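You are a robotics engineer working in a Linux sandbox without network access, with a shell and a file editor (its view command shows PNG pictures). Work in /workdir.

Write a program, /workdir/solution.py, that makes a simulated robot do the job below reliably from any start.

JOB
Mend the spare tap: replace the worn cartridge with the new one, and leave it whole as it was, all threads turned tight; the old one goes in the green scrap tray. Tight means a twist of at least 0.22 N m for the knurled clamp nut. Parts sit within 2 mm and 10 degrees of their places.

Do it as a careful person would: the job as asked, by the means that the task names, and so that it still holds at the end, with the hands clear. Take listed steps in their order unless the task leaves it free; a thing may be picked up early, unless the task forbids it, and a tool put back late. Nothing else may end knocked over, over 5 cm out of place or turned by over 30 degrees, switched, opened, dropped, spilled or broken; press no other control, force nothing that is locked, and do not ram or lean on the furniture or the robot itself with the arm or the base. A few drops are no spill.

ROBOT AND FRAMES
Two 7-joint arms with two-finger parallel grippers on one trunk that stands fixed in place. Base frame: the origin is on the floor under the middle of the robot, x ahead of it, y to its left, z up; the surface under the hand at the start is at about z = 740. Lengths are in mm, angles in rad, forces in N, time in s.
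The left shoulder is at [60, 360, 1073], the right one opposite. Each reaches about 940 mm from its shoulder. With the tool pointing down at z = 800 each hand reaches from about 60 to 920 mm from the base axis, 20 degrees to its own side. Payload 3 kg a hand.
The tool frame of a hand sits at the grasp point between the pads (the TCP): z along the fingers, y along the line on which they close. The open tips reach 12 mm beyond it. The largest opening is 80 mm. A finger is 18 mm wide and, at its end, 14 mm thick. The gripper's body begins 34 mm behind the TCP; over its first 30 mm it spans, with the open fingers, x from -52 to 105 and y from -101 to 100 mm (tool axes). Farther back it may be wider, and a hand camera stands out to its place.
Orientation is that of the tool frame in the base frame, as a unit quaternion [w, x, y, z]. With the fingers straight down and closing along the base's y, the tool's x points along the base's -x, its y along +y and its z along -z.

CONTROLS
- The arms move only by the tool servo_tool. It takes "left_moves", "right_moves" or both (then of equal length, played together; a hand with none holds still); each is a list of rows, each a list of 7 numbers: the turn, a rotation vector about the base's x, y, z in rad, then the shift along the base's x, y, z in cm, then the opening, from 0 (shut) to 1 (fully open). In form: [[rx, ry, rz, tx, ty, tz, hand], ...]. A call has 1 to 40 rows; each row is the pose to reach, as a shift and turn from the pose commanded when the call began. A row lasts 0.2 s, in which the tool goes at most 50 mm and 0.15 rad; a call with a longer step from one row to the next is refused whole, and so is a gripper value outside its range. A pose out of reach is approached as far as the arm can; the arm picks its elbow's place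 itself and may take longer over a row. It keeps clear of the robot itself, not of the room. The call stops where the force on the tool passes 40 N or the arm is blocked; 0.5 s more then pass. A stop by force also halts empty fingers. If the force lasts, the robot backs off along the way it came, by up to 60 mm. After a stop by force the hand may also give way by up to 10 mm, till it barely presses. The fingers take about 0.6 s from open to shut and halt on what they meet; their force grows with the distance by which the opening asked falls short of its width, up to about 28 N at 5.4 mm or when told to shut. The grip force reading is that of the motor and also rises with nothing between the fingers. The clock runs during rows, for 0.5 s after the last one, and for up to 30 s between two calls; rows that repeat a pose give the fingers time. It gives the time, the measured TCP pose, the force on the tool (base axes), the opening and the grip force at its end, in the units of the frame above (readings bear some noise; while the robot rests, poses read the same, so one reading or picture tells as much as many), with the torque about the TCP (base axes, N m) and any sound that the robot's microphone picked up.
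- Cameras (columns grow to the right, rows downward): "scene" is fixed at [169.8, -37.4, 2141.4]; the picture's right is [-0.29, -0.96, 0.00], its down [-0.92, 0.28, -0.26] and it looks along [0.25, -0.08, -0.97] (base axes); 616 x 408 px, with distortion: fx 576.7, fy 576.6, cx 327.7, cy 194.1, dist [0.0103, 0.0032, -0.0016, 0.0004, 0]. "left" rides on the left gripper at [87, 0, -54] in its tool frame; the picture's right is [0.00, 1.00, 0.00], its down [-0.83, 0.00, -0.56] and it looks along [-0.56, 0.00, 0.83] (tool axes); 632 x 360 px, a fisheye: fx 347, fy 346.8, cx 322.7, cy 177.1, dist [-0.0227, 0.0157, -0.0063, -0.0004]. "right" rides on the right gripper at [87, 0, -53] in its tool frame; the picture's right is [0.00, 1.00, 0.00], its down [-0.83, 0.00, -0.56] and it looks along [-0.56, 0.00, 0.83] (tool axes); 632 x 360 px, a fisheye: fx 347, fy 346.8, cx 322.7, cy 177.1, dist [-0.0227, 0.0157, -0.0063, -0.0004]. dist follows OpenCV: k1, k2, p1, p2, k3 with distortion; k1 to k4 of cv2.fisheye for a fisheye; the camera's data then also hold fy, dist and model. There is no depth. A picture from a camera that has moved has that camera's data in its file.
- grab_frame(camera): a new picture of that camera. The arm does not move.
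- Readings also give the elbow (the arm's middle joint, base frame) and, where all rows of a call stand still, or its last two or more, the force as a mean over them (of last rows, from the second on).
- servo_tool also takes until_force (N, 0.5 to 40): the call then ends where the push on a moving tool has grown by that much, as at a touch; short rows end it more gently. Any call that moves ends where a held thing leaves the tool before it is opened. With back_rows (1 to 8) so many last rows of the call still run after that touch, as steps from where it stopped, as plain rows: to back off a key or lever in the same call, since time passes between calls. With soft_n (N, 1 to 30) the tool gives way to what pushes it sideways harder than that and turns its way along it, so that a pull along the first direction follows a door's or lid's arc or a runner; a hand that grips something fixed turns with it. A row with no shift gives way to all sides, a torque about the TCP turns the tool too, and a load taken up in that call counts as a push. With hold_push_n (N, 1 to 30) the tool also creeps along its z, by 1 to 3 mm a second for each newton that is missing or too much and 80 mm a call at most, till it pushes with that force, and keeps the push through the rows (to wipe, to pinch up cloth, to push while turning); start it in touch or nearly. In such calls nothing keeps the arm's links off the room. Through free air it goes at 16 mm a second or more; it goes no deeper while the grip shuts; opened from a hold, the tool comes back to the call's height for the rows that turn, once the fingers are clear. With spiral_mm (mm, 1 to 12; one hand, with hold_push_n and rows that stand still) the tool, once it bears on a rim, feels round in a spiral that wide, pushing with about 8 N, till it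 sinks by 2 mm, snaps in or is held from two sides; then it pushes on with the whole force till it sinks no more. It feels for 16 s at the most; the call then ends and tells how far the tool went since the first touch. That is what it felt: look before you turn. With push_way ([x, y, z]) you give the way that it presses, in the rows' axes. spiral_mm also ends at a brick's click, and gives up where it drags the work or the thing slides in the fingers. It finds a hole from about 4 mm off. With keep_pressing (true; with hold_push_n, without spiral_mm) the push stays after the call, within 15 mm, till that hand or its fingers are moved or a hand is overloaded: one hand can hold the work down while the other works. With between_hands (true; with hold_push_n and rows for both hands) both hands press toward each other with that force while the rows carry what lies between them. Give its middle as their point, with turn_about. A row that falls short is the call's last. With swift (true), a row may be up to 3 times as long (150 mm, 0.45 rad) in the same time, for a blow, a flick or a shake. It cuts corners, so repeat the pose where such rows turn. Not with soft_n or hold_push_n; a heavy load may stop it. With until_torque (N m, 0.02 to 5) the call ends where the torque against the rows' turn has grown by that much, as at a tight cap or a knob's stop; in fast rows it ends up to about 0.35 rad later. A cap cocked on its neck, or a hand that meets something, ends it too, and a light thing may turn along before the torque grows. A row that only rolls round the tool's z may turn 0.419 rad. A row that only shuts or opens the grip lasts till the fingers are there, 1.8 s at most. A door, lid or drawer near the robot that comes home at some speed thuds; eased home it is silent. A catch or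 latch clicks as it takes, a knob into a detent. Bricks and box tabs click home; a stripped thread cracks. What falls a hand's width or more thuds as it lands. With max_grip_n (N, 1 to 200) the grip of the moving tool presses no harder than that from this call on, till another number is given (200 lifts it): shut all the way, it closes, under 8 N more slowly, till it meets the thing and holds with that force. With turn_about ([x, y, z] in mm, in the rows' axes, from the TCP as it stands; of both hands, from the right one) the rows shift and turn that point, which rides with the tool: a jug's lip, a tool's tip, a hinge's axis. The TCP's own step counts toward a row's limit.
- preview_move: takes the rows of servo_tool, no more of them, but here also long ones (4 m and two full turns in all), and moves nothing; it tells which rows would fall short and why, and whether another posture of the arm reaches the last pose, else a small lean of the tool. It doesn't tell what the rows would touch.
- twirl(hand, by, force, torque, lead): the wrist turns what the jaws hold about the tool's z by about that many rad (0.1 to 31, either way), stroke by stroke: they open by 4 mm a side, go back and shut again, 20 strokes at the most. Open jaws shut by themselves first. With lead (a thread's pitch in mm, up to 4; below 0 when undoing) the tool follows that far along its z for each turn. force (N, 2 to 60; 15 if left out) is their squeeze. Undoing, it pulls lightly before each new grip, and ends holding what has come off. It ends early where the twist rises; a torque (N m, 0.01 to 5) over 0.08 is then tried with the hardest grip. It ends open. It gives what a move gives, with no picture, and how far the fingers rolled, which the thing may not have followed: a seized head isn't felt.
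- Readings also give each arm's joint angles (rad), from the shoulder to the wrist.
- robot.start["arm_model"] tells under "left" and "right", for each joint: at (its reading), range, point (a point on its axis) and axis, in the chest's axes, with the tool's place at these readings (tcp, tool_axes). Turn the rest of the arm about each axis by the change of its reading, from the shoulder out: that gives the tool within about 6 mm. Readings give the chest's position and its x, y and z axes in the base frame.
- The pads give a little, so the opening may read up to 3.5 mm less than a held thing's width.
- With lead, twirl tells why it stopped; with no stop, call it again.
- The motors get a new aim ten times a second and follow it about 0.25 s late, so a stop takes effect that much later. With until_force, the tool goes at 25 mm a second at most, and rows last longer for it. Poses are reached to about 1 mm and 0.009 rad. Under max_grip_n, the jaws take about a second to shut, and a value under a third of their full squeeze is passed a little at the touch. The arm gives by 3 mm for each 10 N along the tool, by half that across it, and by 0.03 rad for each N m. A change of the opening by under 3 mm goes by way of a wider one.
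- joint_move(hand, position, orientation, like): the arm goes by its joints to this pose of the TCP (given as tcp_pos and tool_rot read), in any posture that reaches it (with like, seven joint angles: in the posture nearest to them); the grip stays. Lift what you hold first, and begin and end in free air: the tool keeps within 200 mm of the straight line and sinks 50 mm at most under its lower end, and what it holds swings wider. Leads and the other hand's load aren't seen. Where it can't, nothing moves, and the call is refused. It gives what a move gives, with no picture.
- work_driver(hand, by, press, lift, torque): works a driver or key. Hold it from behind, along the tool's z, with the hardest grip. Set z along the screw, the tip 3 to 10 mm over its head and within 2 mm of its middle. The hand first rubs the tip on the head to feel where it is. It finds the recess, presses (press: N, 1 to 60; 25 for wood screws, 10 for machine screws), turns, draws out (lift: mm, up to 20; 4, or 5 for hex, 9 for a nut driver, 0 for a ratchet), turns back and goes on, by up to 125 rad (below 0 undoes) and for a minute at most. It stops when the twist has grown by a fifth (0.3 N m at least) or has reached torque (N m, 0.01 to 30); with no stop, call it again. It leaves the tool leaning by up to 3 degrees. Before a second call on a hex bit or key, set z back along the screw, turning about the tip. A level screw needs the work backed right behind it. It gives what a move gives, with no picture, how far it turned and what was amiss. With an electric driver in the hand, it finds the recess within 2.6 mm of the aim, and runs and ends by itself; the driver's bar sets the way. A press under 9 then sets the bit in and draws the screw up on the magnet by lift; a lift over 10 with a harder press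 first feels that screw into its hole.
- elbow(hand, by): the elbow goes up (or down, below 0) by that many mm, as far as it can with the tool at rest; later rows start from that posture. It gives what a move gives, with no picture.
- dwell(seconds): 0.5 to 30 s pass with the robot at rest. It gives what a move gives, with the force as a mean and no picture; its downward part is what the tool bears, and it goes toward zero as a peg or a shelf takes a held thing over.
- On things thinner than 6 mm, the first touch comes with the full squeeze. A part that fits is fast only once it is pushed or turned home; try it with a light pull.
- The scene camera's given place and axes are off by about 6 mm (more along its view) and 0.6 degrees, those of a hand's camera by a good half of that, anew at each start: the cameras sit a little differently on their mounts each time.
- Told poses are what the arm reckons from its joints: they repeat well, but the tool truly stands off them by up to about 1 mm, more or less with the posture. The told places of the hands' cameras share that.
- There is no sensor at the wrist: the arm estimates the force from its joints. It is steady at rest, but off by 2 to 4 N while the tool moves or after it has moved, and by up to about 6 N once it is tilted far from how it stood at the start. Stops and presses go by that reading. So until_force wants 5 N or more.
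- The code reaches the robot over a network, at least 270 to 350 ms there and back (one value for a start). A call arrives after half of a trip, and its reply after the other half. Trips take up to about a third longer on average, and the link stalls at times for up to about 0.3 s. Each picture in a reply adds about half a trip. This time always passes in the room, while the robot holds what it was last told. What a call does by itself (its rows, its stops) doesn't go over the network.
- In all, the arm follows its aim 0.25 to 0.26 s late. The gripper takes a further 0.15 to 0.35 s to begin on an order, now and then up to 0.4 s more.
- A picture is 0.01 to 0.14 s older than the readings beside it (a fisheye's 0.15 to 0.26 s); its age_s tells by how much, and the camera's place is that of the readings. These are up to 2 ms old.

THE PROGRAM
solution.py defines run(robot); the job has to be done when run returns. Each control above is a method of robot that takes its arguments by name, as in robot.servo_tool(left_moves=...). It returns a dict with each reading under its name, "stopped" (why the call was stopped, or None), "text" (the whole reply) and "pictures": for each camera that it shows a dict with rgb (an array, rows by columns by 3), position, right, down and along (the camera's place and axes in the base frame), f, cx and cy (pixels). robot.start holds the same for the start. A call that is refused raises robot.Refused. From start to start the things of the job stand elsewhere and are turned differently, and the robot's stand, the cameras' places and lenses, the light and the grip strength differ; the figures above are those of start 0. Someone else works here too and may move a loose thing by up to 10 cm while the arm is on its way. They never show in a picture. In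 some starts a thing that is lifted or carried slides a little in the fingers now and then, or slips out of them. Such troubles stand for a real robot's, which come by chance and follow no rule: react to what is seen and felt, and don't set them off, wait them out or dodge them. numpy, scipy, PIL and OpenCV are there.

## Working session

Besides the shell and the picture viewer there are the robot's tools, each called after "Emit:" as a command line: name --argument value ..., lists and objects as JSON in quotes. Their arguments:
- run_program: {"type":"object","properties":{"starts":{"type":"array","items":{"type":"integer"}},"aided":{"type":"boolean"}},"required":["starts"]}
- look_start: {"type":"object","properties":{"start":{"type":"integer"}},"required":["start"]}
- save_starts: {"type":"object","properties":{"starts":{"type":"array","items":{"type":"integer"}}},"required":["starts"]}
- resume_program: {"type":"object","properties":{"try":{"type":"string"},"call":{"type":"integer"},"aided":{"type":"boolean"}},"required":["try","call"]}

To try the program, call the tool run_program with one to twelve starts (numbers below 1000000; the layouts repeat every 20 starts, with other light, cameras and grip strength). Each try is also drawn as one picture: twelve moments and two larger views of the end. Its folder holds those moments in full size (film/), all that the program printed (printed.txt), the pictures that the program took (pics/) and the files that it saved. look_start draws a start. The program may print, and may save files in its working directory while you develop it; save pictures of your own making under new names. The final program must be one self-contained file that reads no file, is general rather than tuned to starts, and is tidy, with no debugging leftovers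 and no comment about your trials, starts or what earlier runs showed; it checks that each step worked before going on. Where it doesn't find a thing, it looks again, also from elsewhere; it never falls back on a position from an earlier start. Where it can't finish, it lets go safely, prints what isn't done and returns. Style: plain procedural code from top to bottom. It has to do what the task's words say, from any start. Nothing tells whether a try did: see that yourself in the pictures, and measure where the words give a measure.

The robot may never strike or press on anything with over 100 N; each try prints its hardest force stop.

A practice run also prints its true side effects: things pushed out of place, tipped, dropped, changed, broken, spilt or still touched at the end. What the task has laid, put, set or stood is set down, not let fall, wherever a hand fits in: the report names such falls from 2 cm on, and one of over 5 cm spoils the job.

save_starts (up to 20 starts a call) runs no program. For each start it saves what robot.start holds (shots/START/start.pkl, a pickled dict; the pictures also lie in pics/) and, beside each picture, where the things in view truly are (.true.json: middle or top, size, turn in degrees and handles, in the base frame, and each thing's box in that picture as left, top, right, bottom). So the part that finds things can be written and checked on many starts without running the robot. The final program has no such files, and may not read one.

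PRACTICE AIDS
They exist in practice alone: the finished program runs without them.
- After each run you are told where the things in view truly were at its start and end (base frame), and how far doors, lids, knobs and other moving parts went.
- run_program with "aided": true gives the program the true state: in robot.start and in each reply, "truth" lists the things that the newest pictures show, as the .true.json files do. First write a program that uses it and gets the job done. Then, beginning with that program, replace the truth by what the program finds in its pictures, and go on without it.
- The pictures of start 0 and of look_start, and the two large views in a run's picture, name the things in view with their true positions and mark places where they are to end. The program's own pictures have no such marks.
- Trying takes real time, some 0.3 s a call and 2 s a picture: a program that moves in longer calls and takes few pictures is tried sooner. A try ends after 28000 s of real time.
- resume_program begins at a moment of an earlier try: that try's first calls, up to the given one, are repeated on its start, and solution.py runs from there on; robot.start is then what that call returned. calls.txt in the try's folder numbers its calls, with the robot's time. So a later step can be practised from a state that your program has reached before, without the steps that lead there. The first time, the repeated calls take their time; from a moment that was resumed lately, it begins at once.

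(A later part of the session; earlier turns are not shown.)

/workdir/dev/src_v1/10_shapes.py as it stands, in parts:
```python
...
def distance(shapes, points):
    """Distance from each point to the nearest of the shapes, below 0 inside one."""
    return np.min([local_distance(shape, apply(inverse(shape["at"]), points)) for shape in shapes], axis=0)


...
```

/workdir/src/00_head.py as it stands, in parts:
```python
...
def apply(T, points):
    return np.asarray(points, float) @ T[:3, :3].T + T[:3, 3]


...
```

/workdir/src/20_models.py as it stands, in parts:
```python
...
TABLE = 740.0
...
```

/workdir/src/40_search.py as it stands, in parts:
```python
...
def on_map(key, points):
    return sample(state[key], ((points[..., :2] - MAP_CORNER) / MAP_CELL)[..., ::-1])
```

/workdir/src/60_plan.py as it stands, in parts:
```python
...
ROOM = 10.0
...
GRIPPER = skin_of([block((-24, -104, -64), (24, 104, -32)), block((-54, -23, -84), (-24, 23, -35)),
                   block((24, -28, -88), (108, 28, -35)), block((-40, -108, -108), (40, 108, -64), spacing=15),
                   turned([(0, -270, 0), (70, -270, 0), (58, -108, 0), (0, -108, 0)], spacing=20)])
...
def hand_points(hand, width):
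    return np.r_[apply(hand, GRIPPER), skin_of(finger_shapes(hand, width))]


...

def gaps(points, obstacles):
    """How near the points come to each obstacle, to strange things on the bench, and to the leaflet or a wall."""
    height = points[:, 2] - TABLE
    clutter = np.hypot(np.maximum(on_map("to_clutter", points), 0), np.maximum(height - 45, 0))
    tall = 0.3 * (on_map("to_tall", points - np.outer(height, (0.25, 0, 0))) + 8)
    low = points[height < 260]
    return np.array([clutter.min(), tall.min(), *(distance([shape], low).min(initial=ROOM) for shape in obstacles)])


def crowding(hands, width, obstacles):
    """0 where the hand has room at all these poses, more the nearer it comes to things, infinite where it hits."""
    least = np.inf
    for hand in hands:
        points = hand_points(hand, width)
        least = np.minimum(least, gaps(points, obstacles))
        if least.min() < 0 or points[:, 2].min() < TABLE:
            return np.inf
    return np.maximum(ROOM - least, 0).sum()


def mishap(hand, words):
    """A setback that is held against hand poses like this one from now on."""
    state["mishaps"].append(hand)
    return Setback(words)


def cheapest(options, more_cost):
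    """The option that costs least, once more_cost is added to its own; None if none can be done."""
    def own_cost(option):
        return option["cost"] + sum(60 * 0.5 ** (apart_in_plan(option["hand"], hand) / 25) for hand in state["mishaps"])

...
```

```bash
cd /workdir; python3 - <<'E'
s=open('src/60_plan.py').read()
a=s.index('def gaps('); b=s.index('def mishap(')
s=s[:a]+'''def gaps(points, obstacles):
    """How near the points come to strange things on the bench, to the leaflet or a wall, and to each obstacle."""
    height = points[:, 2] - TABLE
    low = points[height < 60]
    clutter = np.hypot(np.maximum(on_map("to_clutter", low), 0), np.maximum(low[:, 2] - TABLE - 45, 0))
    tall = 0.3 * (on_map("to_tall", points[::3] - np.outer(height[::3], (0.25, 0, 0))) + 8)
    found = [clutter.min(initial=ROOM), tall.min()]
    points = points[height < 260]
    points = points[np.argsort(points[:, 2])]
    for shape in obstacles:
        middle = apply(shape["at"], (shape["low"] + shape["high"]) / 2)
        reach = np.abs(shape["at"][:3, :3]) @ (shape["high"] - shape["low"]) / 2 + ROOM
        near = points[:np.searchsorted(points[:, 2], middle[2] + reach[2])]
        near = near[(np.abs(near[:, 0] - middle[0]) < reach[0]) & (np.abs(near[:, 1] - middle[1]) < reach[1])]
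        found.append(distance([shape], near).min() if len(near) else ROOM)
    return np.array(found)


def crowding(hands, width, obstacles):
    """0 where the hand has room at all these poses, more the nearer it comes to things, infinite where it hits."""
    own, least = hand_points(np.eye(4), width), np.inf
    for some in filter(None, (hands[:1], hands[1:])):
        points = np.concatenate([apply(hand, own) for hand in some])
        least = np.minimum(least, gaps(points, obstacles))
        if least.min() < 0 or points[:, 2].min() < TABLE:
            return np.inf
    return np.maximum(ROOM - least, 0).sum()


'''+s[b:]
open('src/60_plan.py','w').write(s)
E
python3 -m cProfile -o /tmp/prof dev/worlds.py dev/w1.pkl 012_start2{5,6,7,8,9} 019_start16;python3 -c "
import pstats; pstats.Stats('/tmp/prof').sort_stats('tottime').print_stats(8)" | tail -12 | cut -c1-130; python3 -c "
exec(open('/workdir/dev/t.py').read()); print(len(GRIPPER))"
```

```text
start25 tap [ 460. -187.] l[  49 -225] d[ -80 -160] n[  0 260] r[  60 -180] o[-45 165] y-29 y110 y35 y30 y-10 3s
start26 tap [ 560. -187.] l[  49 -225] d[100 220] n[220 280] r[ 40 160] o[-45 165] y-31 y160 y30 y35 y-10 2s
start27 tap [ 510. -187.] l[  49 -225] d[ 40 120] n[-60 200] r[ 100 -220] o[ 45 226] y1 y35 y30 y110 y-10 3s
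start28 tap [ 460. -187.] l[  49 -225] d[ -80 -160] n[  80 -180] r[ 40 160] o[-45 165] y-13 y160 y10 y30 y-10 2s
start29 tap [ 560. -187.] l[  49 -225] d[ 80 200] n[160 240] r[-20 260] o[-45 165] y-14 y105 y30 y30 y-10 2s
start16 tap [ 510. -287.] l[ -10 -247] d[ 60 140] n[180 260] r[100  60] o[-45 165] y-13 y-10 y40 y30 y-70 2s

   ncalls  tottime  percall  cumtime  percall filename:lineno(function)
     5245    3.821    0.001    7.702    0.001 /workdir/src/60_plan.py:33(gaps)
   201971    3.523    0.000    3.523    0.000 {method 'reduce' of 'numpy.ufunc' objects}
    13946    3.275    0.000    3.275    0.000 {built-in method scipy.ndimage._nd_image.geometric_transform}
   303990    1.815    0.000    1.875    0.000 /workdir/src/00_head.py:49(apply)
    28170    1.683    0.000    2.383    0.000 /workdir/src/10_shapes.py:51(local_distance)
      528    1.184    0.002    3.898    0.007 /workdir/src/10_shapes.py:70(hidden)
     7920    0.893    0.000    3.035    0.000 /workdir/src/10_shapes.py:95(turned_lines)
    84511    0.750    0.000    1.033    0.000 /workdir/src/00_head.py:32(about)


1627
```

```bash
cd /workdir; ls; wc -l src/*; ls dev; ls runs | tail -20
```

```text
__pycache__
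dev
pics
runs
shots
solution.py
src
start0
   87 src/00_head.py
  148 src/10_shapes.py
   56 src/20_models.py
  144 src/30_vision.py
  193 src/40_search.py
  133 src/50_arm.py
  239 src/60_plan.py
  496 src/70_job.py
 1496 total
a.png
a1.py
b.png
brief.sh
build.sh
bundle.pkl
bundle.py
c1.py
c2.py
c3.py
c4.py
c5.py
cam.py
e1.py
e2.py
e3.py
e4.py
e5.py
e6.py
e7.py
e8.py
hook.py
lib0.py
log.sh
mont.py
mounts.pkl
scenes0.png
scenes1.png
src_v1
t.py
t1.py
t2.py
t3.py
t4.py
t5.py
t6.py
t7.py
t8.py
w0.pkl
w1.pkl
worlds.py
012_start27
012_start28
012_start29
013_start20
014_start22
015_start22
016_start22
017_start22
018_start22
019_start1
019_start16
019_start3
019_start5
020_start1
021_start1
022_start1
022_start3
022_start5
023_start7
023_start8
```

```bash
cd /workdir; cat src/00_head.py src/10_shapes.py src/20_models.py
```

```text
"""Mend the spare tap with the right arm and its hand camera.

Every part is known by its shape and is found by fitting that shape to the edges in the
pictures. Lengths are in mm, and a pose is a 4 x 4 matrix in the base frame.
"""
import cv2
import numpy as np
from scipy import ndimage
from scipy.spatial.transform import Rotation

UP = np.array([0.0, 0.0, 1.0])
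state = {}


class Setback(Exception):
    """A step did not work, but another try may."""


class Trouble(Exception):
    """A step did not work and cannot be made good."""


# ---------------------------------------------------------------- poses

def pose(position=(0, 0, 0), turn=np.eye(3)):
    T = np.eye(4)
    T[:3, :3] = turn
    T[:3, 3] = position
    return T


def about(axis, degrees):
    return Rotation.from_euler(axis, degrees, degrees=True).as_matrix()


def rotation(vector):
    return Rotation.from_rotvec(vector).as_matrix()


def turn_between(A, B):
    """Rotation vector, in base axes, that takes the orientation of A to that of B."""
    return Rotation.from_matrix(B[:3, :3] @ A[:3, :3].T).as_rotvec()


def inverse(T):
    return pose(-T[:3, :3].T @ T[:3, 3], T[:3, :3].T)


def apply(T, points):
    return np.asarray(points, float) @ T[:3, :3].T + T[:3, 3]


def shifted(T, shift):
    return pose(T[:3, 3] + shift, T[:3, :3])


def unit(vectors):
    return vectors / (np.linalg.norm(vectors, axis=-1, keepdims=True) + 1e-9)


def yaw_of(T):
    return np.degrees(np.arctan2(T[1, 0] - T[0, 1], T[0, 0] + T[1, 1]))


def tilt_of(T):
    return np.degrees(np.arccos(np.clip(T[2, 2], -1, 1)))


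def apart(A, B):
    """How far two poses differ, in mm, with a degree counted as 0.4 mm."""
    return np.linalg.norm(A[:3, 3] - B[:3, 3]) + 0.4 * np.degrees(np.linalg.norm(turn_between(A, B)))


def apart_in_plan(A, B):
    return apart(shifted(A, (B[2, 3] - A[2, 3]) * UP), B)


def swing(start, end):
    """Shortest rotation that takes one direction to another."""
    axis = np.cross(start, end)
    return rotation(unit(axis) * np.arctan2(np.linalg.norm(axis), np.dot(start, end)))


def wrap(degrees, period=360.0):
    return (degrees + period / 2) % period - period / 2


# ---------------------------------------------------------------- shapes

CELL = 0.25


def lattice(*axes):
    return np.stack(np.meshgrid(*axes, indexing="ij"), axis=-1).reshape(-1, len(axes)).astype(float)


def circle(radius, height, spacing=9.0):
    angle = np.linspace(0, 2 * np.pi, max(12, int(2 * np.pi * radius / spacing)), endpoint=False)
    return np.c_[radius * np.cos(angle), radius * np.sin(angle), angle * 0 + height]


def turned(profile, at=np.eye(4), drawn=True, spacing=9.0):
    """A solid of revolution. Its profile lists radius, height and how the circle there shows:
    1 as a line, 0 only against the background, -1 never."""
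    corners = np.array(profile, float)
    radius, low, high = corners[:, 0].max(), corners[:, 1].min(), corners[:, 1].max()
    field = np.zeros((int((high - low + 4) / CELL), int((radius + 2) / CELL)), np.uint8)
    cv2.fillPoly(field, [np.round((corners[:, :2] - [0, low - 2]) / CELL).astype(np.int32)], 1)
    field = (ndimage.distance_transform_edt(1 - field) - ndimage.distance_transform_edt(field)) * CELL
    skin = [circle(*(start + share * (end - start)), spacing)
            for start, end in zip(corners[:, :2], np.roll(corners[:, :2], -1, axis=0)) if start[0] or end[0]
            for share in np.arange(0, 1, spacing / (np.linalg.norm(end - start) + 1e-6))]
    return dict(at=at, drawn=drawn, profile=corners, field=field, skin=np.concatenate(skin),
                low=np.array([-radius, -radius, low]), high=np.array([radius, radius, high]))


def block(low, high, at=np.eye(4), drawn=True, spacing=9.0):
    low, high = np.array(low, float), np.array(high, float)
    grid = lattice(*(np.linspace(a, b, int((b - a) / spacing) + 2) for a, b in zip(low, high)))
    return dict(at=at, drawn=drawn, low=low, high=high, skin=grid[((grid == low) | (grid == high)).any(1)])


def rod(start, end, radius, drawn=True):
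    way = np.subtract(end, start, dtype=float)
    length = np.linalg.norm(way)
    return turned([(0, 0, 0), (radius, 0, -1), (radius, length, -1), (0, length, 0)],
                  pose(start, swing(UP, way / length)), drawn)


def placed(shapes, T, drawn=True):
    return [dict(shape, at=T @ shape["at"], drawn=drawn and shape["drawn"]) for shape in shapes]


def skin_of(shapes):
    return np.concatenate([apply(shape["at"], shape["skin"]) for shape in shapes])


def local_distance(shape, points):
    if "field" not in shape:
        out = np.maximum(shape["low"] - points, points - shape["high"])
        return np.linalg.norm(np.maximum(out, 0), axis=-1) + np.minimum(out.max(-1), 0)
    field = shape["field"]
    column = np.hypot(points[..., 0], points[..., 1]) / CELL
    row = (points[..., 2] - shape["low"][2] + 2) / CELL
    near_column = np.minimum(column, field.shape[1] - 1)
    near_row = np.clip(row, 0, field.shape[0] - 1)
    inner = field[np.round(near_row).astype(int), np.round(near_column).astype(int)]
    beyond = np.hypot(column - near_column, row - near_row) * CELL
    return np.where(beyond > 0, np.hypot(inner, beyond), inner)


def distance(shapes, points):
    """Distance from each point to the nearest of the shapes, below 0 inside one."""
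    return np.min([local_distance(shape, apply(inverse(shape["at"]), points)) for shape in shapes], axis=0)


def hidden(shapes, points, eye):
    """Which of the points are covered by one of the shapes, seen from the eye."""
    covered = np.zeros(len(points), bool)
    for shape in shapes:
        back = inverse(shape["at"])
        start = apply(back, points)
        way = apply(back, eye) - start + 1e-9
        first, second = (shape["low"] + 0.3 - start) / way, (shape["high"] - 0.3 - start) / way
        enter = np.maximum(np.minimum(first, second).max(1), 0)
        leave = np.minimum(np.maximum(first, second).min(1), 1)
        hit = np.flatnonzero((enter < leave) & ~covered)
        if "field" in shape and len(hit):
            steps = enter[hit, None] + (leave - enter)[hit, None] * np.linspace(0, 1, 40)
            inside = local_distance(shape, start[hit, None] + steps[..., None] * way[hit, None])
            hit = hit[inside.min(1) < -0.55]
        covered[hit] = True
    return covered


def line_points(start, end, spacing):
    count = max(1, int(round(np.linalg.norm(end - start) / spacing)))
    share = (np.arange(count)[:, None] + 0.5) / count
    return start + share * (end - start), np.tile(unit(end - start), (count, 1))


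def turned_lines(shape, eye, spacing):
    profile = shape["profile"]
    sides = np.roll(profile[:, :2], -1, axis=0) - profile[:, :2]
    normals = unit(sides[:, ::-1] * [1, -1])
    eye_radius, eye_angle = np.hypot(eye[0], eye[1]), np.arctan2(eye[1], eye[0])
    lines = []
    for i, (radius, height, shows) in enumerate(profile):
        if radius > 0 and shows >= 0:
            count = max(8, int(2 * np.pi * radius / spacing))
            angle = (np.arange(count) + 0.5) * 2 * np.pi / count
            out = eye_radius * np.cos(angle - eye_angle) - radius
            before, after = (n[0] * out + n[1] * (eye[2] - height) > 0 for n in (normals[i - 1], normals[i]))
            angle = angle[(before | after) if shows else (before != after)]
            lines.append((np.c_[radius * np.cos(angle), radius * np.sin(angle), angle * 0 + height],
                          np.c_[-np.sin(angle), np.cos(angle), angle * 0]))
        if radius > 0 and normals[i, 0] > 0.05 and np.linalg.norm(sides[i]) > spacing / 2:
            cosine = (radius - normals[i, 1] * (eye[2] - height) / normals[i, 0]) / (eye_radius + 1e-9)
            for side in (-1, 1) if abs(cosine) < 1 else ():
                angle = eye_angle + side * np.arccos(cosine)
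                ends = [np.array([r * np.cos(angle), r * np.sin(angle), z])
                        for r, z in (profile[i, :2], profile[i, :2] + sides[i])]
                lines.append(line_points(*ends, spacing))
    return lines


def block_lines(shape, eye, spacing):
    bounds = np.array([shape["low"], shape["high"]])
    facing = np.array([eye < bounds[0], eye > bounds[1]])
    lines = []
    for along in range(3):
        a, b = (along + 1) % 3, (along + 2) % 3
        for i, j in ((0, 0), (0, 1), (1, 0), (1, 1)):
            if facing[i, a] or facing[j, b]:
                ends = bounds.copy()
                ends[:, a], ends[:, b] = bounds[i, a], bounds[j, b]
                length = bounds[1, along] - bounds[0, along]
                lines.append(line_points(*ends, max(spacing, length / 25)))
    return lines


def outline(shapes, eye, others, spacing):
    """Points on the lines that the shapes show to the eye, and the lines' directions there."""
    points, ways = [], []
    for shape in shapes:
        if shape["drawn"]:
            lines_of = turned_lines if "field" in shape else block_lines
            for spots, way in lines_of(shape, apply(inverse(shape["at"]), eye), spacing):
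                points.append(apply(shape["at"], spots))
                ways.append(way @ shape["at"][:3, :3].T)
    points, ways = np.concatenate(points), np.concatenate(ways)
    seen = ~hidden(shapes + others, points, eye)
    return points[seen], ways[seen]


# ---------------------------------------------------------------- the things of the job

TABLE = 740.0
SPOUT = [(0, -20, 64), (0, -50, 64), (0, -63, 70), (0, -80, 110), (0, -91, 121), (0, -114, 125), (0, -127, 118),
         (0, -134, 101), (0, -134, 82)]
CARTRIDGE = [turned([(0, 0, 0), (17.1, 0.2, 1), (17, 14, 1), (17.2, 33.5, 1), (11.9, 34, 1), (12.1, 47.2, 1), (0, 48, 0)]),
             block((-5, -5, 48), (5, 5, 77.6))]
TRAY_SIDE = [block((51, -50, 1), (52.5, 50, 26), drawn=False), rod((53.2, -45, 27.7), (53.2, 45, 27.7), 0.1)]
SHAPES = {
    "body": [turned([(0, 33, 0), (31.4, 33, -1), (31.4, 35, 1), (23.9, 38.8, 1), (23.8, 92, -1), (28.3, 98, 0),
                     (28.9, 106.5, 1), (20.6, 110, -1), (20.3, 120, -1), (18.5, 119.3, 1), (18.1, 89, 0), (0, 89, 0)]),
             block((-64.7, -99.6, 6.3), (64.7, 69.6, 33.3)), block((-67, -102, 0.3), (67, 72, 6.3))]
    + [rod(start, end, 8.9) for start, end in zip(SPOUT, SPOUT[1:])],
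    "old": CARTRIDGE,
    "new": CARTRIDGE,
    "ring": [turned([(12.7, 0.3, 1), (17.1, 0.2, 1), (17.2, 8.6, 1), (12.7, 8.9, 1)])],
    "nut": [turned([(21.5, 0, 1), (24.7, 0.1, 1), (24.6, 25.3, 1), (12.5, 25.7, 1), (12.7, 22.2, 1), (21.5, 22, 0)])],
    "dome": [turned([(26, -0.1, 1), (28.8, -0.3, 1), (28.7, 30, 1), (23.2, 37.2, 0), (14.1, 43, 0), (8.7, 42.6, 1),
                     (9.2, 41, -1), (14, 41, -1), (26, 29, -1)])],
    "lever": [turned([(0, 0, 0), (12.8, -0.3, 1), (12.9, 18.6, 1), (8.2, 24, 0), (6.6, 24.1, 1), (0, 24.1, 0)]),
              turned([(0, 10, 0), (4.5, 10, -1), (4.5, 26, -1), (6.6, 27.6, 0), (6.3, 31, 1), (8.6, 66, 0), (6, 76, 1),
                      (3.5, 76, -1), (3.3, 80, 0), (0, 80, 0)], pose((0, 0, 8.4), about("y", -90)))],
    "tray": [block((-54, -54, 0), (54, 54, 4), drawn=False)]
    + [shape for angle in (0, 90, 180, 270) for shape in placed(TRAY_SIDE, pose(turn=about("z", angle)))],
}
SKINS = {name: skin_of(shapes) for name, shapes in SHAPES.items()}

# Where each part sits in the tap. A cartridge's groove runs along its y, like the rib that it sits on.
SEAT = {name: pose((0, 0, height), about("y", lean)) for name, height, lean in (
    ("old", 89, 0), ("new", 89, 0), ("ring", 123, 0), ("nut", 110, 0), ("dome", 107, 0), ("lever", 150.6, -3))}

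# Spots of known colour on each thing, and the colours' bounds: the logarithms of brightness, of
# red over green and of blue over green, each taken against the wood of the bench.
BARREL = [circle(17.2, 19), circle(17.2, 28), circle(12.1, 41)]
SPOTS = {name: (colour, np.concatenate(circles)) for name, colour, circles in (
    ("body", "brass", [circle(23.9, 52), circle(23.9, 75), circle(28.7, 102)]),
    ("old", "brown", BARREL),
    ("new", "blue", BARREL),
    ("ring", "red", [circle(15, 8.8), circle(15, 0.2), circle(17.2, 4.5)]),
    ("nut", "grey", [circle(16, 25.6), circle(21, 25.5)]),
    ("dome", "brass", [circle(28.8, 8), circle(28.7, 22), circle(26, 33.6), circle(18, 40.6), circle(26, 8)]),
    ("lever", "grey", [apply(SHAPES["lever"][1]["at"], circle(*place)) for place in ((7, 40), (7.7, 52), (8.5, 64))]),
    ("tray", "green", [circle(20, 4), circle(48, 4)]))}
COLOURS = {"wood": ((-1.2, -0.17, -0.06), (0.8, 0.07, 0.09)), "brass": ((-2.0, 0.05, -1.5), (0.5, 0.5, -0.15)),
           "brown": ((-2.2, -0.1, -0.2), (-0.9, 0.3, 0.2)), "blue": ((-2.5, -1.5, 0.5), (0.3, -0.12, 2.0)),
           "red": ((-2.8, 0.5, -0.05), (0.0, 2.0, 0.45)), "grey": ((-0.8, -0.25, 0.25), (0.8, -0.11, 0.42)),
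           "green": ((-2.0, -1.5, -0.15), (0.4, -0.38, 0.35))}

FINGER = [block((-9, 0, -10), (9, 14, 12), spacing=6), block((-11, 6, -34), (11, 26, -2))]


def finger_shapes(hand, width):
    return [shape for angle in (0, 180) for shape in
            placed(FINGER, hand @ pose(turn=about("z", angle)) @ pose((0, width / 2, 0)))]
```

```bash
cd /workdir; cat src/50_arm.py
```

```text
# ---------------------------------------------------------------- the arm

DOWN = np.diag([-1.0, 1.0, -1.0])
SHOULDER_Y = -360.0
TUCKED = -0.05


def hand_pose(position, yaw=0.0, pitch=0.0):
    """Fingers down. At yaw 0 the camera is on the robot's side; pitch tips the fingers away from it."""
    return pose(position, about("z", yaw) @ about("y", -pitch) @ DOWN)


def hand_yaw(hand):
    return wrap(yaw_of(hand[:3, :3] @ DOWN) - 45) + 45


def hand_lean(hand):
    return 180 - tilt_of(hand)


def raised(hand, height):
    return shifted(hand, height * UP)


def backed(hand, length):
    return hand @ pose((0, 0, -length))


def between(start, end, step):
    """Hand poses along a straight way, turning only through the wrist's free range."""
    yaws = [hand_yaw(start), hand_yaw(end)]
    leans = [Rotation.from_matrix(swing(-UP, hand[:3, 2])).as_rotvec() for hand in (start, end)]
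    shift = end[:3, 3] - start[:3, 3]
    turn = np.radians(abs(yaws[1] - yaws[0])) + np.linalg.norm(leans[1] - leans[0])
    count = max(1, int(np.ceil(max(np.linalg.norm(shift) / step, turn / 0.14))))
    return [pose(start[:3, 3] + share * shift, rotation(leans[0] + share * (leans[1] - leans[0]))
                 @ about("z", yaws[0] + share * (yaws[1] - yaws[0])) @ DOWN)
            for share in np.arange(1, count + 1) / count]


def forget(name):
    """Note that a thing is no longer where it was thought to be."""
    state["last_seen"][name] = pose_of(name)
    state["at"].pop(name, None)
    if name in state["stack"]:
        state["stack"].remove(name)
    if name == state["held"]:
        state["held"] = None


def take_in(reply):
    """Keep the readings of a reply, and tell why the call was stopped, if it was."""
    w, x, y, z = reply["right_tool_rot"]
    state["hand"] = pose(reply["right_tcp_pos"], Rotation.from_quat([x, y, z, w]).as_matrix())
    state["width"], state["joints"] = reply["right_grip_width"], np.array(reply["right_joint angles"])
    stopped = reply.get("stopped") or ""
    if state["held"] and (state["width"] < 3 or "left the tool" in stopped):
        forget(state["held"])
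        raise Setback("it slipped out of the fingers")
    return stopped


def row(turn=(0, 0, 0), shift=(0, 0, 0)):
    return [*map(float, turn), *(float(mm) / 10 for mm in shift), state["opening"]]


def row_to(hand):
    return row(turn_between(state["hand"], hand), hand[:3, 3] - state["hand"][:3, 3])


def servo(rows, **options):
    return take_in(state["robot"].servo_tool(right_moves=rows, **options))


def move(target, step=40.0, **options):
    """Go straight to a hand pose, by at most step mm a row."""
    for _ in range(8):
        way = between(state["hand"], target, step)
        rows = [row_to(hand) for hand in way[:21]]
        stopped = servo(rows + rows[-1:], **options)
        if stopped or len(way) <= 21:
            return stopped
    return "the arm does not get there"


def roll_to(yaw, rise=0.0):
    """Turn the upright hand on the spot."""
    turn = np.radians(yaw - hand_yaw(state["hand"]))
    count = max(6, int(abs(turn) / 0.4) + 1)
    rows = [row(share * turn * -state["hand"][:3, 2], share * rise * UP) for share in np.arange(1, count + 1) / count]
    return servo(rows + rows[-1:])


def elbow_near_wall(hand):
    """The elbow drifts as the arm works: tell whether it may come near the wall on the way to this hand pose."""
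    drift = abs(state["joints"][2] - TUCKED)
    elbow = np.array([[250, SHOULDER_Y + 0.42 * (hand[1, 3] - SHOULDER_Y) - 200 * drift]])
    return drift > 0.15 and on_map("to_tall", elbow)[0] < 130


def tuck_elbow():
    """Swing the elbow inward. The hand comes back to its pose, but may sink by 50 mm meanwhile."""
    like = state["joints"] + (state["joints"][2] - TUCKED) * np.array([1, 0, -1, 0, 0, 0, 0])
    x, y, z, w = Rotation.from_matrix(state["hand"][:3, :3]).as_quat().tolist()
    try:
        take_in(state["robot"].joint_move(hand="right", position=state["hand"][:3, 3].tolist(),
                                          orientation=[w, x, y, z], like=like.tolist()))
    except state["robot"].Refused:
        print("The elbow cannot be swung in here.")


def in_reach(hand):
    way = between(state["hand"], raised(hand, 120), 80)[::-3][::-1] + [hand]
    return "every row is in reach" in state["robot"].preview_move(right_moves=[row_to(step) for step in way])["text"]


def set_fingers(width, force=200):
    state["opening"] = float(np.clip(width / 80, 0, 1))
    return servo([row()] * 2, max_grip_n=force)


def take_shot():
    picture = state["robot"].grab_frame(camera="right")["pictures"]["right"]
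    return make_shot(picture, state["hand"], state["width"])


def park_left_arm():
    shift = np.array([400, 430, 1200]) - state["robot"].start["left_tcp_pos"]
    count = int(np.linalg.norm(shift) / 40) + 1
    rows = [[0, 0, 0, *map(float, shift * (i + 1) / count / 10), 1] for i in range(count)]
    take_in(state["robot"].servo_tool(left_moves=rows))
```

```bash
cd /workdir; cat src/60_plan.py
```

```text
# ---------------------------------------------------------------- planning

ROOM = 10.0
SPARE_OPENING = 14.0
RANK = 1000.0
GRIPPER = skin_of([block((-24, -104, -64), (24, 104, -32)), block((-54, -23, -84), (-24, 23, -35)),
                   block((24, -28, -88), (108, 28, -35)), block((-40, -108, -108), (40, 108, -64), spacing=15),
                   turned([(0, -270, 0), (70, -270, 0), (58, -108, 0), (0, -108, 0)], spacing=20)])

TAP_TOP = [turned([(0, 100, 0), (85, 100, 0), (85, 190, 0), (0, 190, 0)])]

# Where a part may be gripped: on which of its shapes, how far along it, how wide it is there, and how
# far the TCP stays back. The first grip is the one by which it is taken off and put on.
CARTRIDGE_GRIPS = [(1, 68, 10, 0), (0, 41, 24.2, 0), (0, 41, 24.2, 6), (0, 20, 34.2, 6)]
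GRIPS = {"old": CARTRIDGE_GRIPS, "new": CARTRIDGE_GRIPS,
         "ring": [(0, 6, 34.2, 8), (0, 4.5, 34.2, 2)],
         "nut": [(0, 20, 49.2, 7), (0, 13, 49.2, 0), (0, 13, 49.2, 6), (0, 6, 49.2, 4)],
         "dome": [(0, 24, 57.4, 5.5), (0, 20, 57.4, 0), (0, 14, 57.4, 5), (0, 7, 57.4, 0)],
         "lever": [(0, 9.4, 25.6, 4), (0, 9.4, 25.6, 9), (1, 38, 13.6, 4), (1, 38, 13.6, 8)]}

# How far from upright a part may be set down, to settle on its base by itself.
SLACK = {"old": 20, "new": 20, "ring": 60, "nut": 30, "dome": 25, "lever": 45}


def hand_points(hand, width):
    return np.r_[apply(hand, GRIPPER), skin_of(finger_shapes(hand, width))]


def load_points(hand):
    return apply(hand @ state["grasp"], SKINS[state["held"]]) if state["held"] else np.zeros((0, 3))


def gaps(points, obstacles):
    """How near the points come to strange things on the bench, to the leaflet or a wall, and to each obstacle."""
    height = points[:, 2] - TABLE
    low = points[height < 60]
    clutter = np.hypot(np.maximum(on_map("to_clutter", low), 0), np.maximum(low[:, 2] - TABLE - 45, 0))
    tall = 0.3 * (on_map("to_tall", points[::3] - np.outer(height[::3], (0.25, 0, 0))) + 8)
    found = [clutter.min(initial=ROOM), tall.min()]
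    points = points[height < 260]
    points = points[np.argsort(points[:, 2])]
    for shape in obstacles:
        middle = apply(shape["at"], (shape["low"] + shape["high"]) / 2)
        reach = np.abs(shape["at"][:3, :3]) @ (shape["high"] - shape["low"]) / 2 + ROOM
        near = points[:np.searchsorted(points[:, 2], middle[2] + reach[2])]
        near = near[(np.abs(near[:, 0] - middle[0]) < reach[0]) & (np.abs(near[:, 1] - middle[1]) < reach[1])]
        found.append(distance([shape], near).min() if len(near) else ROOM)
    return np.array(found)


def crowding(hands, width, obstacles):
    """0 where the hand has room at all these poses, more the nearer it comes to things, infinite where it hits."""
    own, least = hand_points(np.eye(4), width), np.inf
    for some in filter(None, (hands[:1], hands[1:])):
        points = np.concatenate([apply(hand, own) for hand in some])
        least = np.minimum(least, gaps(points, obstacles))
        if least.min() < 0 or points[:, 2].min() < TABLE:
            return np.inf
    return np.maximum(ROOM - least, 0).sum()


def mishap(hand, words):
    """A setback that is held against hand poses like this one from now on."""
    state["mishaps"].append(hand)
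    return Setback(words)


def cheapest(options, more_cost):
    """The option that costs least, once more_cost is added to its own; None if none can be done."""
    def own_cost(option):
        return option["cost"] + sum(60 * 0.5 ** (apart_in_plan(option["hand"], hand) / 25) for hand in state["mishaps"])

    best, least = None, np.inf
    for tried, option in enumerate(sorted(options, key=own_cost)):
        if own_cost(option) >= least or best and tried > 250:
            break
        total = own_cost(option) + more_cost(option)
        if total < least and (hand_lean(option["hand"]) < 10 or in_reach(option["hand"])):
            best, least = option, total
    return best


def posture_cost(hand):
    yaw = hand_yaw(hand)
    return abs(yaw - 35) / 15 + hand_lean(hand) / 8 if -75 <= yaw <= 165 and hand_lean(hand) < 56 else np.inf


def way_down(hand):
    return [raised(hand, height) for height in (0, 25, 50, 90, 130)]


def obstacles_now():
    """All known things and, while a part is missing, the space on top of the tap, where it may be."""
    missing = "body" in state["at"] and not all(is_known(name) for name in SEAT)
    return scene(state["held"]) + (placed(TAP_TOP, state["at"]["body"]) if missing else [])


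def travel(target):
    """Go to a hand pose over the top of things: up, across at the lowest level that is clear, and down."""
    start, obstacles = state["hand"], obstacles_now()

    def all_points(hand):
        return np.r_[hand_points(hand, max(state["width"], 80 * state["opening"])), load_points(hand)]

    def route_cost(route):
        way = [hand for leg in zip(route, route[1:]) for hand in between(*leg, 20)]
        short = ROOM - np.min([gaps(all_points(hand), obstacles) for hand in way], axis=0)
        return np.sum(np.maximum(short, 0) ** 2)

    route = [start, target]
    hanging = max(hand[2, 3] - all_points(hand)[:, 2].min() for hand in route)
    over_all = TABLE + 240 + hanging
    if apart_in_plan(start, target) > 8:
        wary = elbow_near_wall(target) or state["mishaps"] or "body" not in state["at"]
        base = max(start[2, 3], target[2, 3], over_all if wary else TABLE + 90 + hanging)
        turning_place = state["turning_place"]
        least = np.inf
        for level, detour in lattice(base + np.array([0, 20, 45, 75, 110, 150]), [0, 1]):
            if (level - base) / 15 + 3 * detour < least:
                stops = [(start[:2, 3], start), *[(turning_place, start), (turning_place, target)] * int(detour),
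                         (target[:2, 3], target)]
                across = [pose((*place, level), hand[:3, :3]) for place, hand in stops]
                cost = route_cost(across) + (level - base) / 15 + 3 * detour
                if cost < least:
                    least, route = cost, [start, *across, target]
    for before, hand in zip(route, route[1:]):
        if before[2, 3] >= over_all and elbow_near_wall(target):
            tuck_elbow()
        if apart(before, hand) > 0.5 and move(hand, 30.0 if state["held"] else 45.0):
            move(before, 20.0)
            raise mishap(target, "the arm was stopped on its way")


def seat_hands(name, grasp):
    """The hand poses that would hold a part so gripped at its seat."""
    yaws = {"lever": [0], "old": [0, 180], "new": [0, 180]}.get(name, range(0, 360, 15))
    hands = [state["at"]["body"] @ pose(SEAT[name][:3, 3], about("z", yaw)) @ inverse(grasp) for yaw in yaws]
    return [hand for hand in hands if hand_lean(hand) < 12 and -60 < hand_yaw(hand) < 150]


def rests(name, grasp, width):
    """Ways to set a part so gripped down at the origin: the hand, and the pose that the part settles in.
    Standing it up ranks before laying it on its side, and that before leaving it upside down."""
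    hand = hand_pose((0, 0, 0))
    axis = (hand @ grasp)[:3, 2]
    options = []
    for rank, goal, slack in ((1, UP, SLACK[name]), (2, unit(axis * [1, 1, 0] + [1e-4, 0, 0]), 10), (3, -UP, 10)):
        angle = np.degrees(np.arccos(np.clip(axis @ goal, -1, 1)))
        for short in np.arange(0, min(slack, angle) + 1, 5):
            if angle - short < 56:
                tipped = pose(turn=rotation(unit(np.cross(axis, goal)) * np.radians(angle - short))) @ hand
                touch = -apply(tipped @ grasp, SKINS[name])[:, 2].min()
                fall = max(0.0, 0.5 - hand_points(tipped, width + 8)[:, 2].min() - touch)
                settled = pose(turn=swing(axis, goal)) @ hand @ grasp
                settled = raised(settled, -apply(settled, SKINS[name])[:, 2].min())
                if fall < 10:
                    options.append(dict(cost=rank * RANK + short + 3 * fall + hand_lean(tipped) / 8, rank=rank,
                                        hand=raised(tipped, touch + fall), fall=fall, settled=settled))
    return sorted(options, key=lambda option: option["cost"])


def grasps(name, T, worst_rank):
    """Ways to grip a part that lies at T. Those by which it can be put on rank first, then the
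    others by how well it can be set down from them."""
    options = []
    for number, (index, along, width, back) in enumerate(GRIPS[name] if worst_rank else GRIPS[name][:1]):
        shape = SHAPES[name][index]
        frame = T @ shape["at"]
        axis, spot = frame[:3, 2], apply(frame, (0, 0, along))
        square = "field" not in shape
        first = frame[:3, 1] if square or abs(axis[2]) > 0.95 else unit(np.cross(axis, UP))
        for angle in np.radians(np.arange(0, 360, 90 if square else 15)):
            across = rotation(axis * angle) @ first
            down = unit(across * across[2] - UP)
            pitched = [rotation(across * np.radians(pitch)) @ down for pitch in (0, 20, -20, 32, -32, 44, -44, 54, -54)]
            for way in [-axis] + (pitched if worst_rank else []):
                hand = pose(spot - back * way, np.array([np.cross(across, way), across, way]).T)
                if abs(across[2]) < 0.65 and posture_cost(hand) < np.inf:
                    grasp = inverse(hand) @ T
                    fitting = number == 0 and way @ axis < -0.999 and bool(seat_hands(name, grasp))
                    twist = abs(wrap(yaw_of(DOWN @ grasp[:3, :3]))) if name == "lever" else 0
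                    if fitting and twist < 20:
                        options.append(dict(cost=posture_cost(hand) + twist, rank=0, hand=hand, width=width))
                    elif worst_rank and hand_points(hand, width)[:, 2].min() > TABLE:
                        options += [dict(rest, cost=rest["cost"] + posture_cost(hand), hand=hand, width=width)
                                    for rest in rests(name, grasp, width)[:1] if rest["rank"] <= worst_rank]
    return options


def plan_grasp(name, T, worst_rank):
    obstacles = scene(name, "body") + placed(SHAPES[name], T) + placed(tap_shapes(), state["at"]["body"])

    def more_cost(option):
        hover = backed(option["hand"], 45)
        hands = way_down(option["hand"]) + [backed(option["hand"], 22)] + way_down(hover)
        return crowding(hands, min(80.0, option["width"] + SPARE_OPENING), obstacles)

    return cheapest(grasps(name, T, worst_rank), more_cost)


def free_spots(name):
    """Places on the bench to lay a part aside, with their costs: near the tap, but far from edges and other things."""
    span = np.arange(-300, 301, 20)
    spots = state["at"]["body"][:3, 3] + lattice(span, span, [0])
    size = np.hypot(*SKINS[name][:, :2].T).max() if name != "lever" else 45
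    taken = skin_of(scene(name))[::3, :2]
    to_things = np.array([np.linalg.norm(taken - spot[:2], axis=1).min() for spot in spots])
    free = np.min([to_things, on_map("to_clutter", spots) - 30, on_map("to_tall", spots) - 60], axis=0) - size
    to_edge = on_map("to_edge", spots)
    costs = (np.linalg.norm(spots - state["at"]["body"][:3, 3], axis=1) / 12 + np.maximum(130 - to_edge, 0) / 3
             + np.maximum(30 - free, 0))
    return [(costs[i], spots[i]) for i in np.flatnonzero((free > 10) & (to_edge > size + 25))]


def plan_rest(name, spots):
    """Where and how to set the held part down, so that it is easier to grip the next time."""
    obstacles, width = scene(name), state["width"]
    middle = SKINS[name].mean(0)
    for rest in rests(name, state["grasp"], width):
        centred = pose(-apply(rest["settled"], middle) * [1, 1, 0])
        options = [dict(cost=cost + posture_cost(turned_there @ rest["hand"]), fall=rest["fall"],
                        hand=turned_there @ rest["hand"], settled=turned_there @ rest["settled"])
                   for cost, spot in spots for yaw in range(-70, 170, 20)
                   for turned_there in [pose(spot, about("z", yaw)) @ centred]]
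        tried = []

        def more_cost(option):
            cost = crowding(way_down(option["hand"]), width + 8, obstacles)
            if cost < np.inf and len(tried) < 25:
                tried.append(plan_grasp(name, option["settled"], rest["rank"] - 1))
                return cost + (0 if tried[-1] else RANK)
            return cost + RANK

        best = cheapest(options, more_cost)
        if best:
            return best
    return None
```

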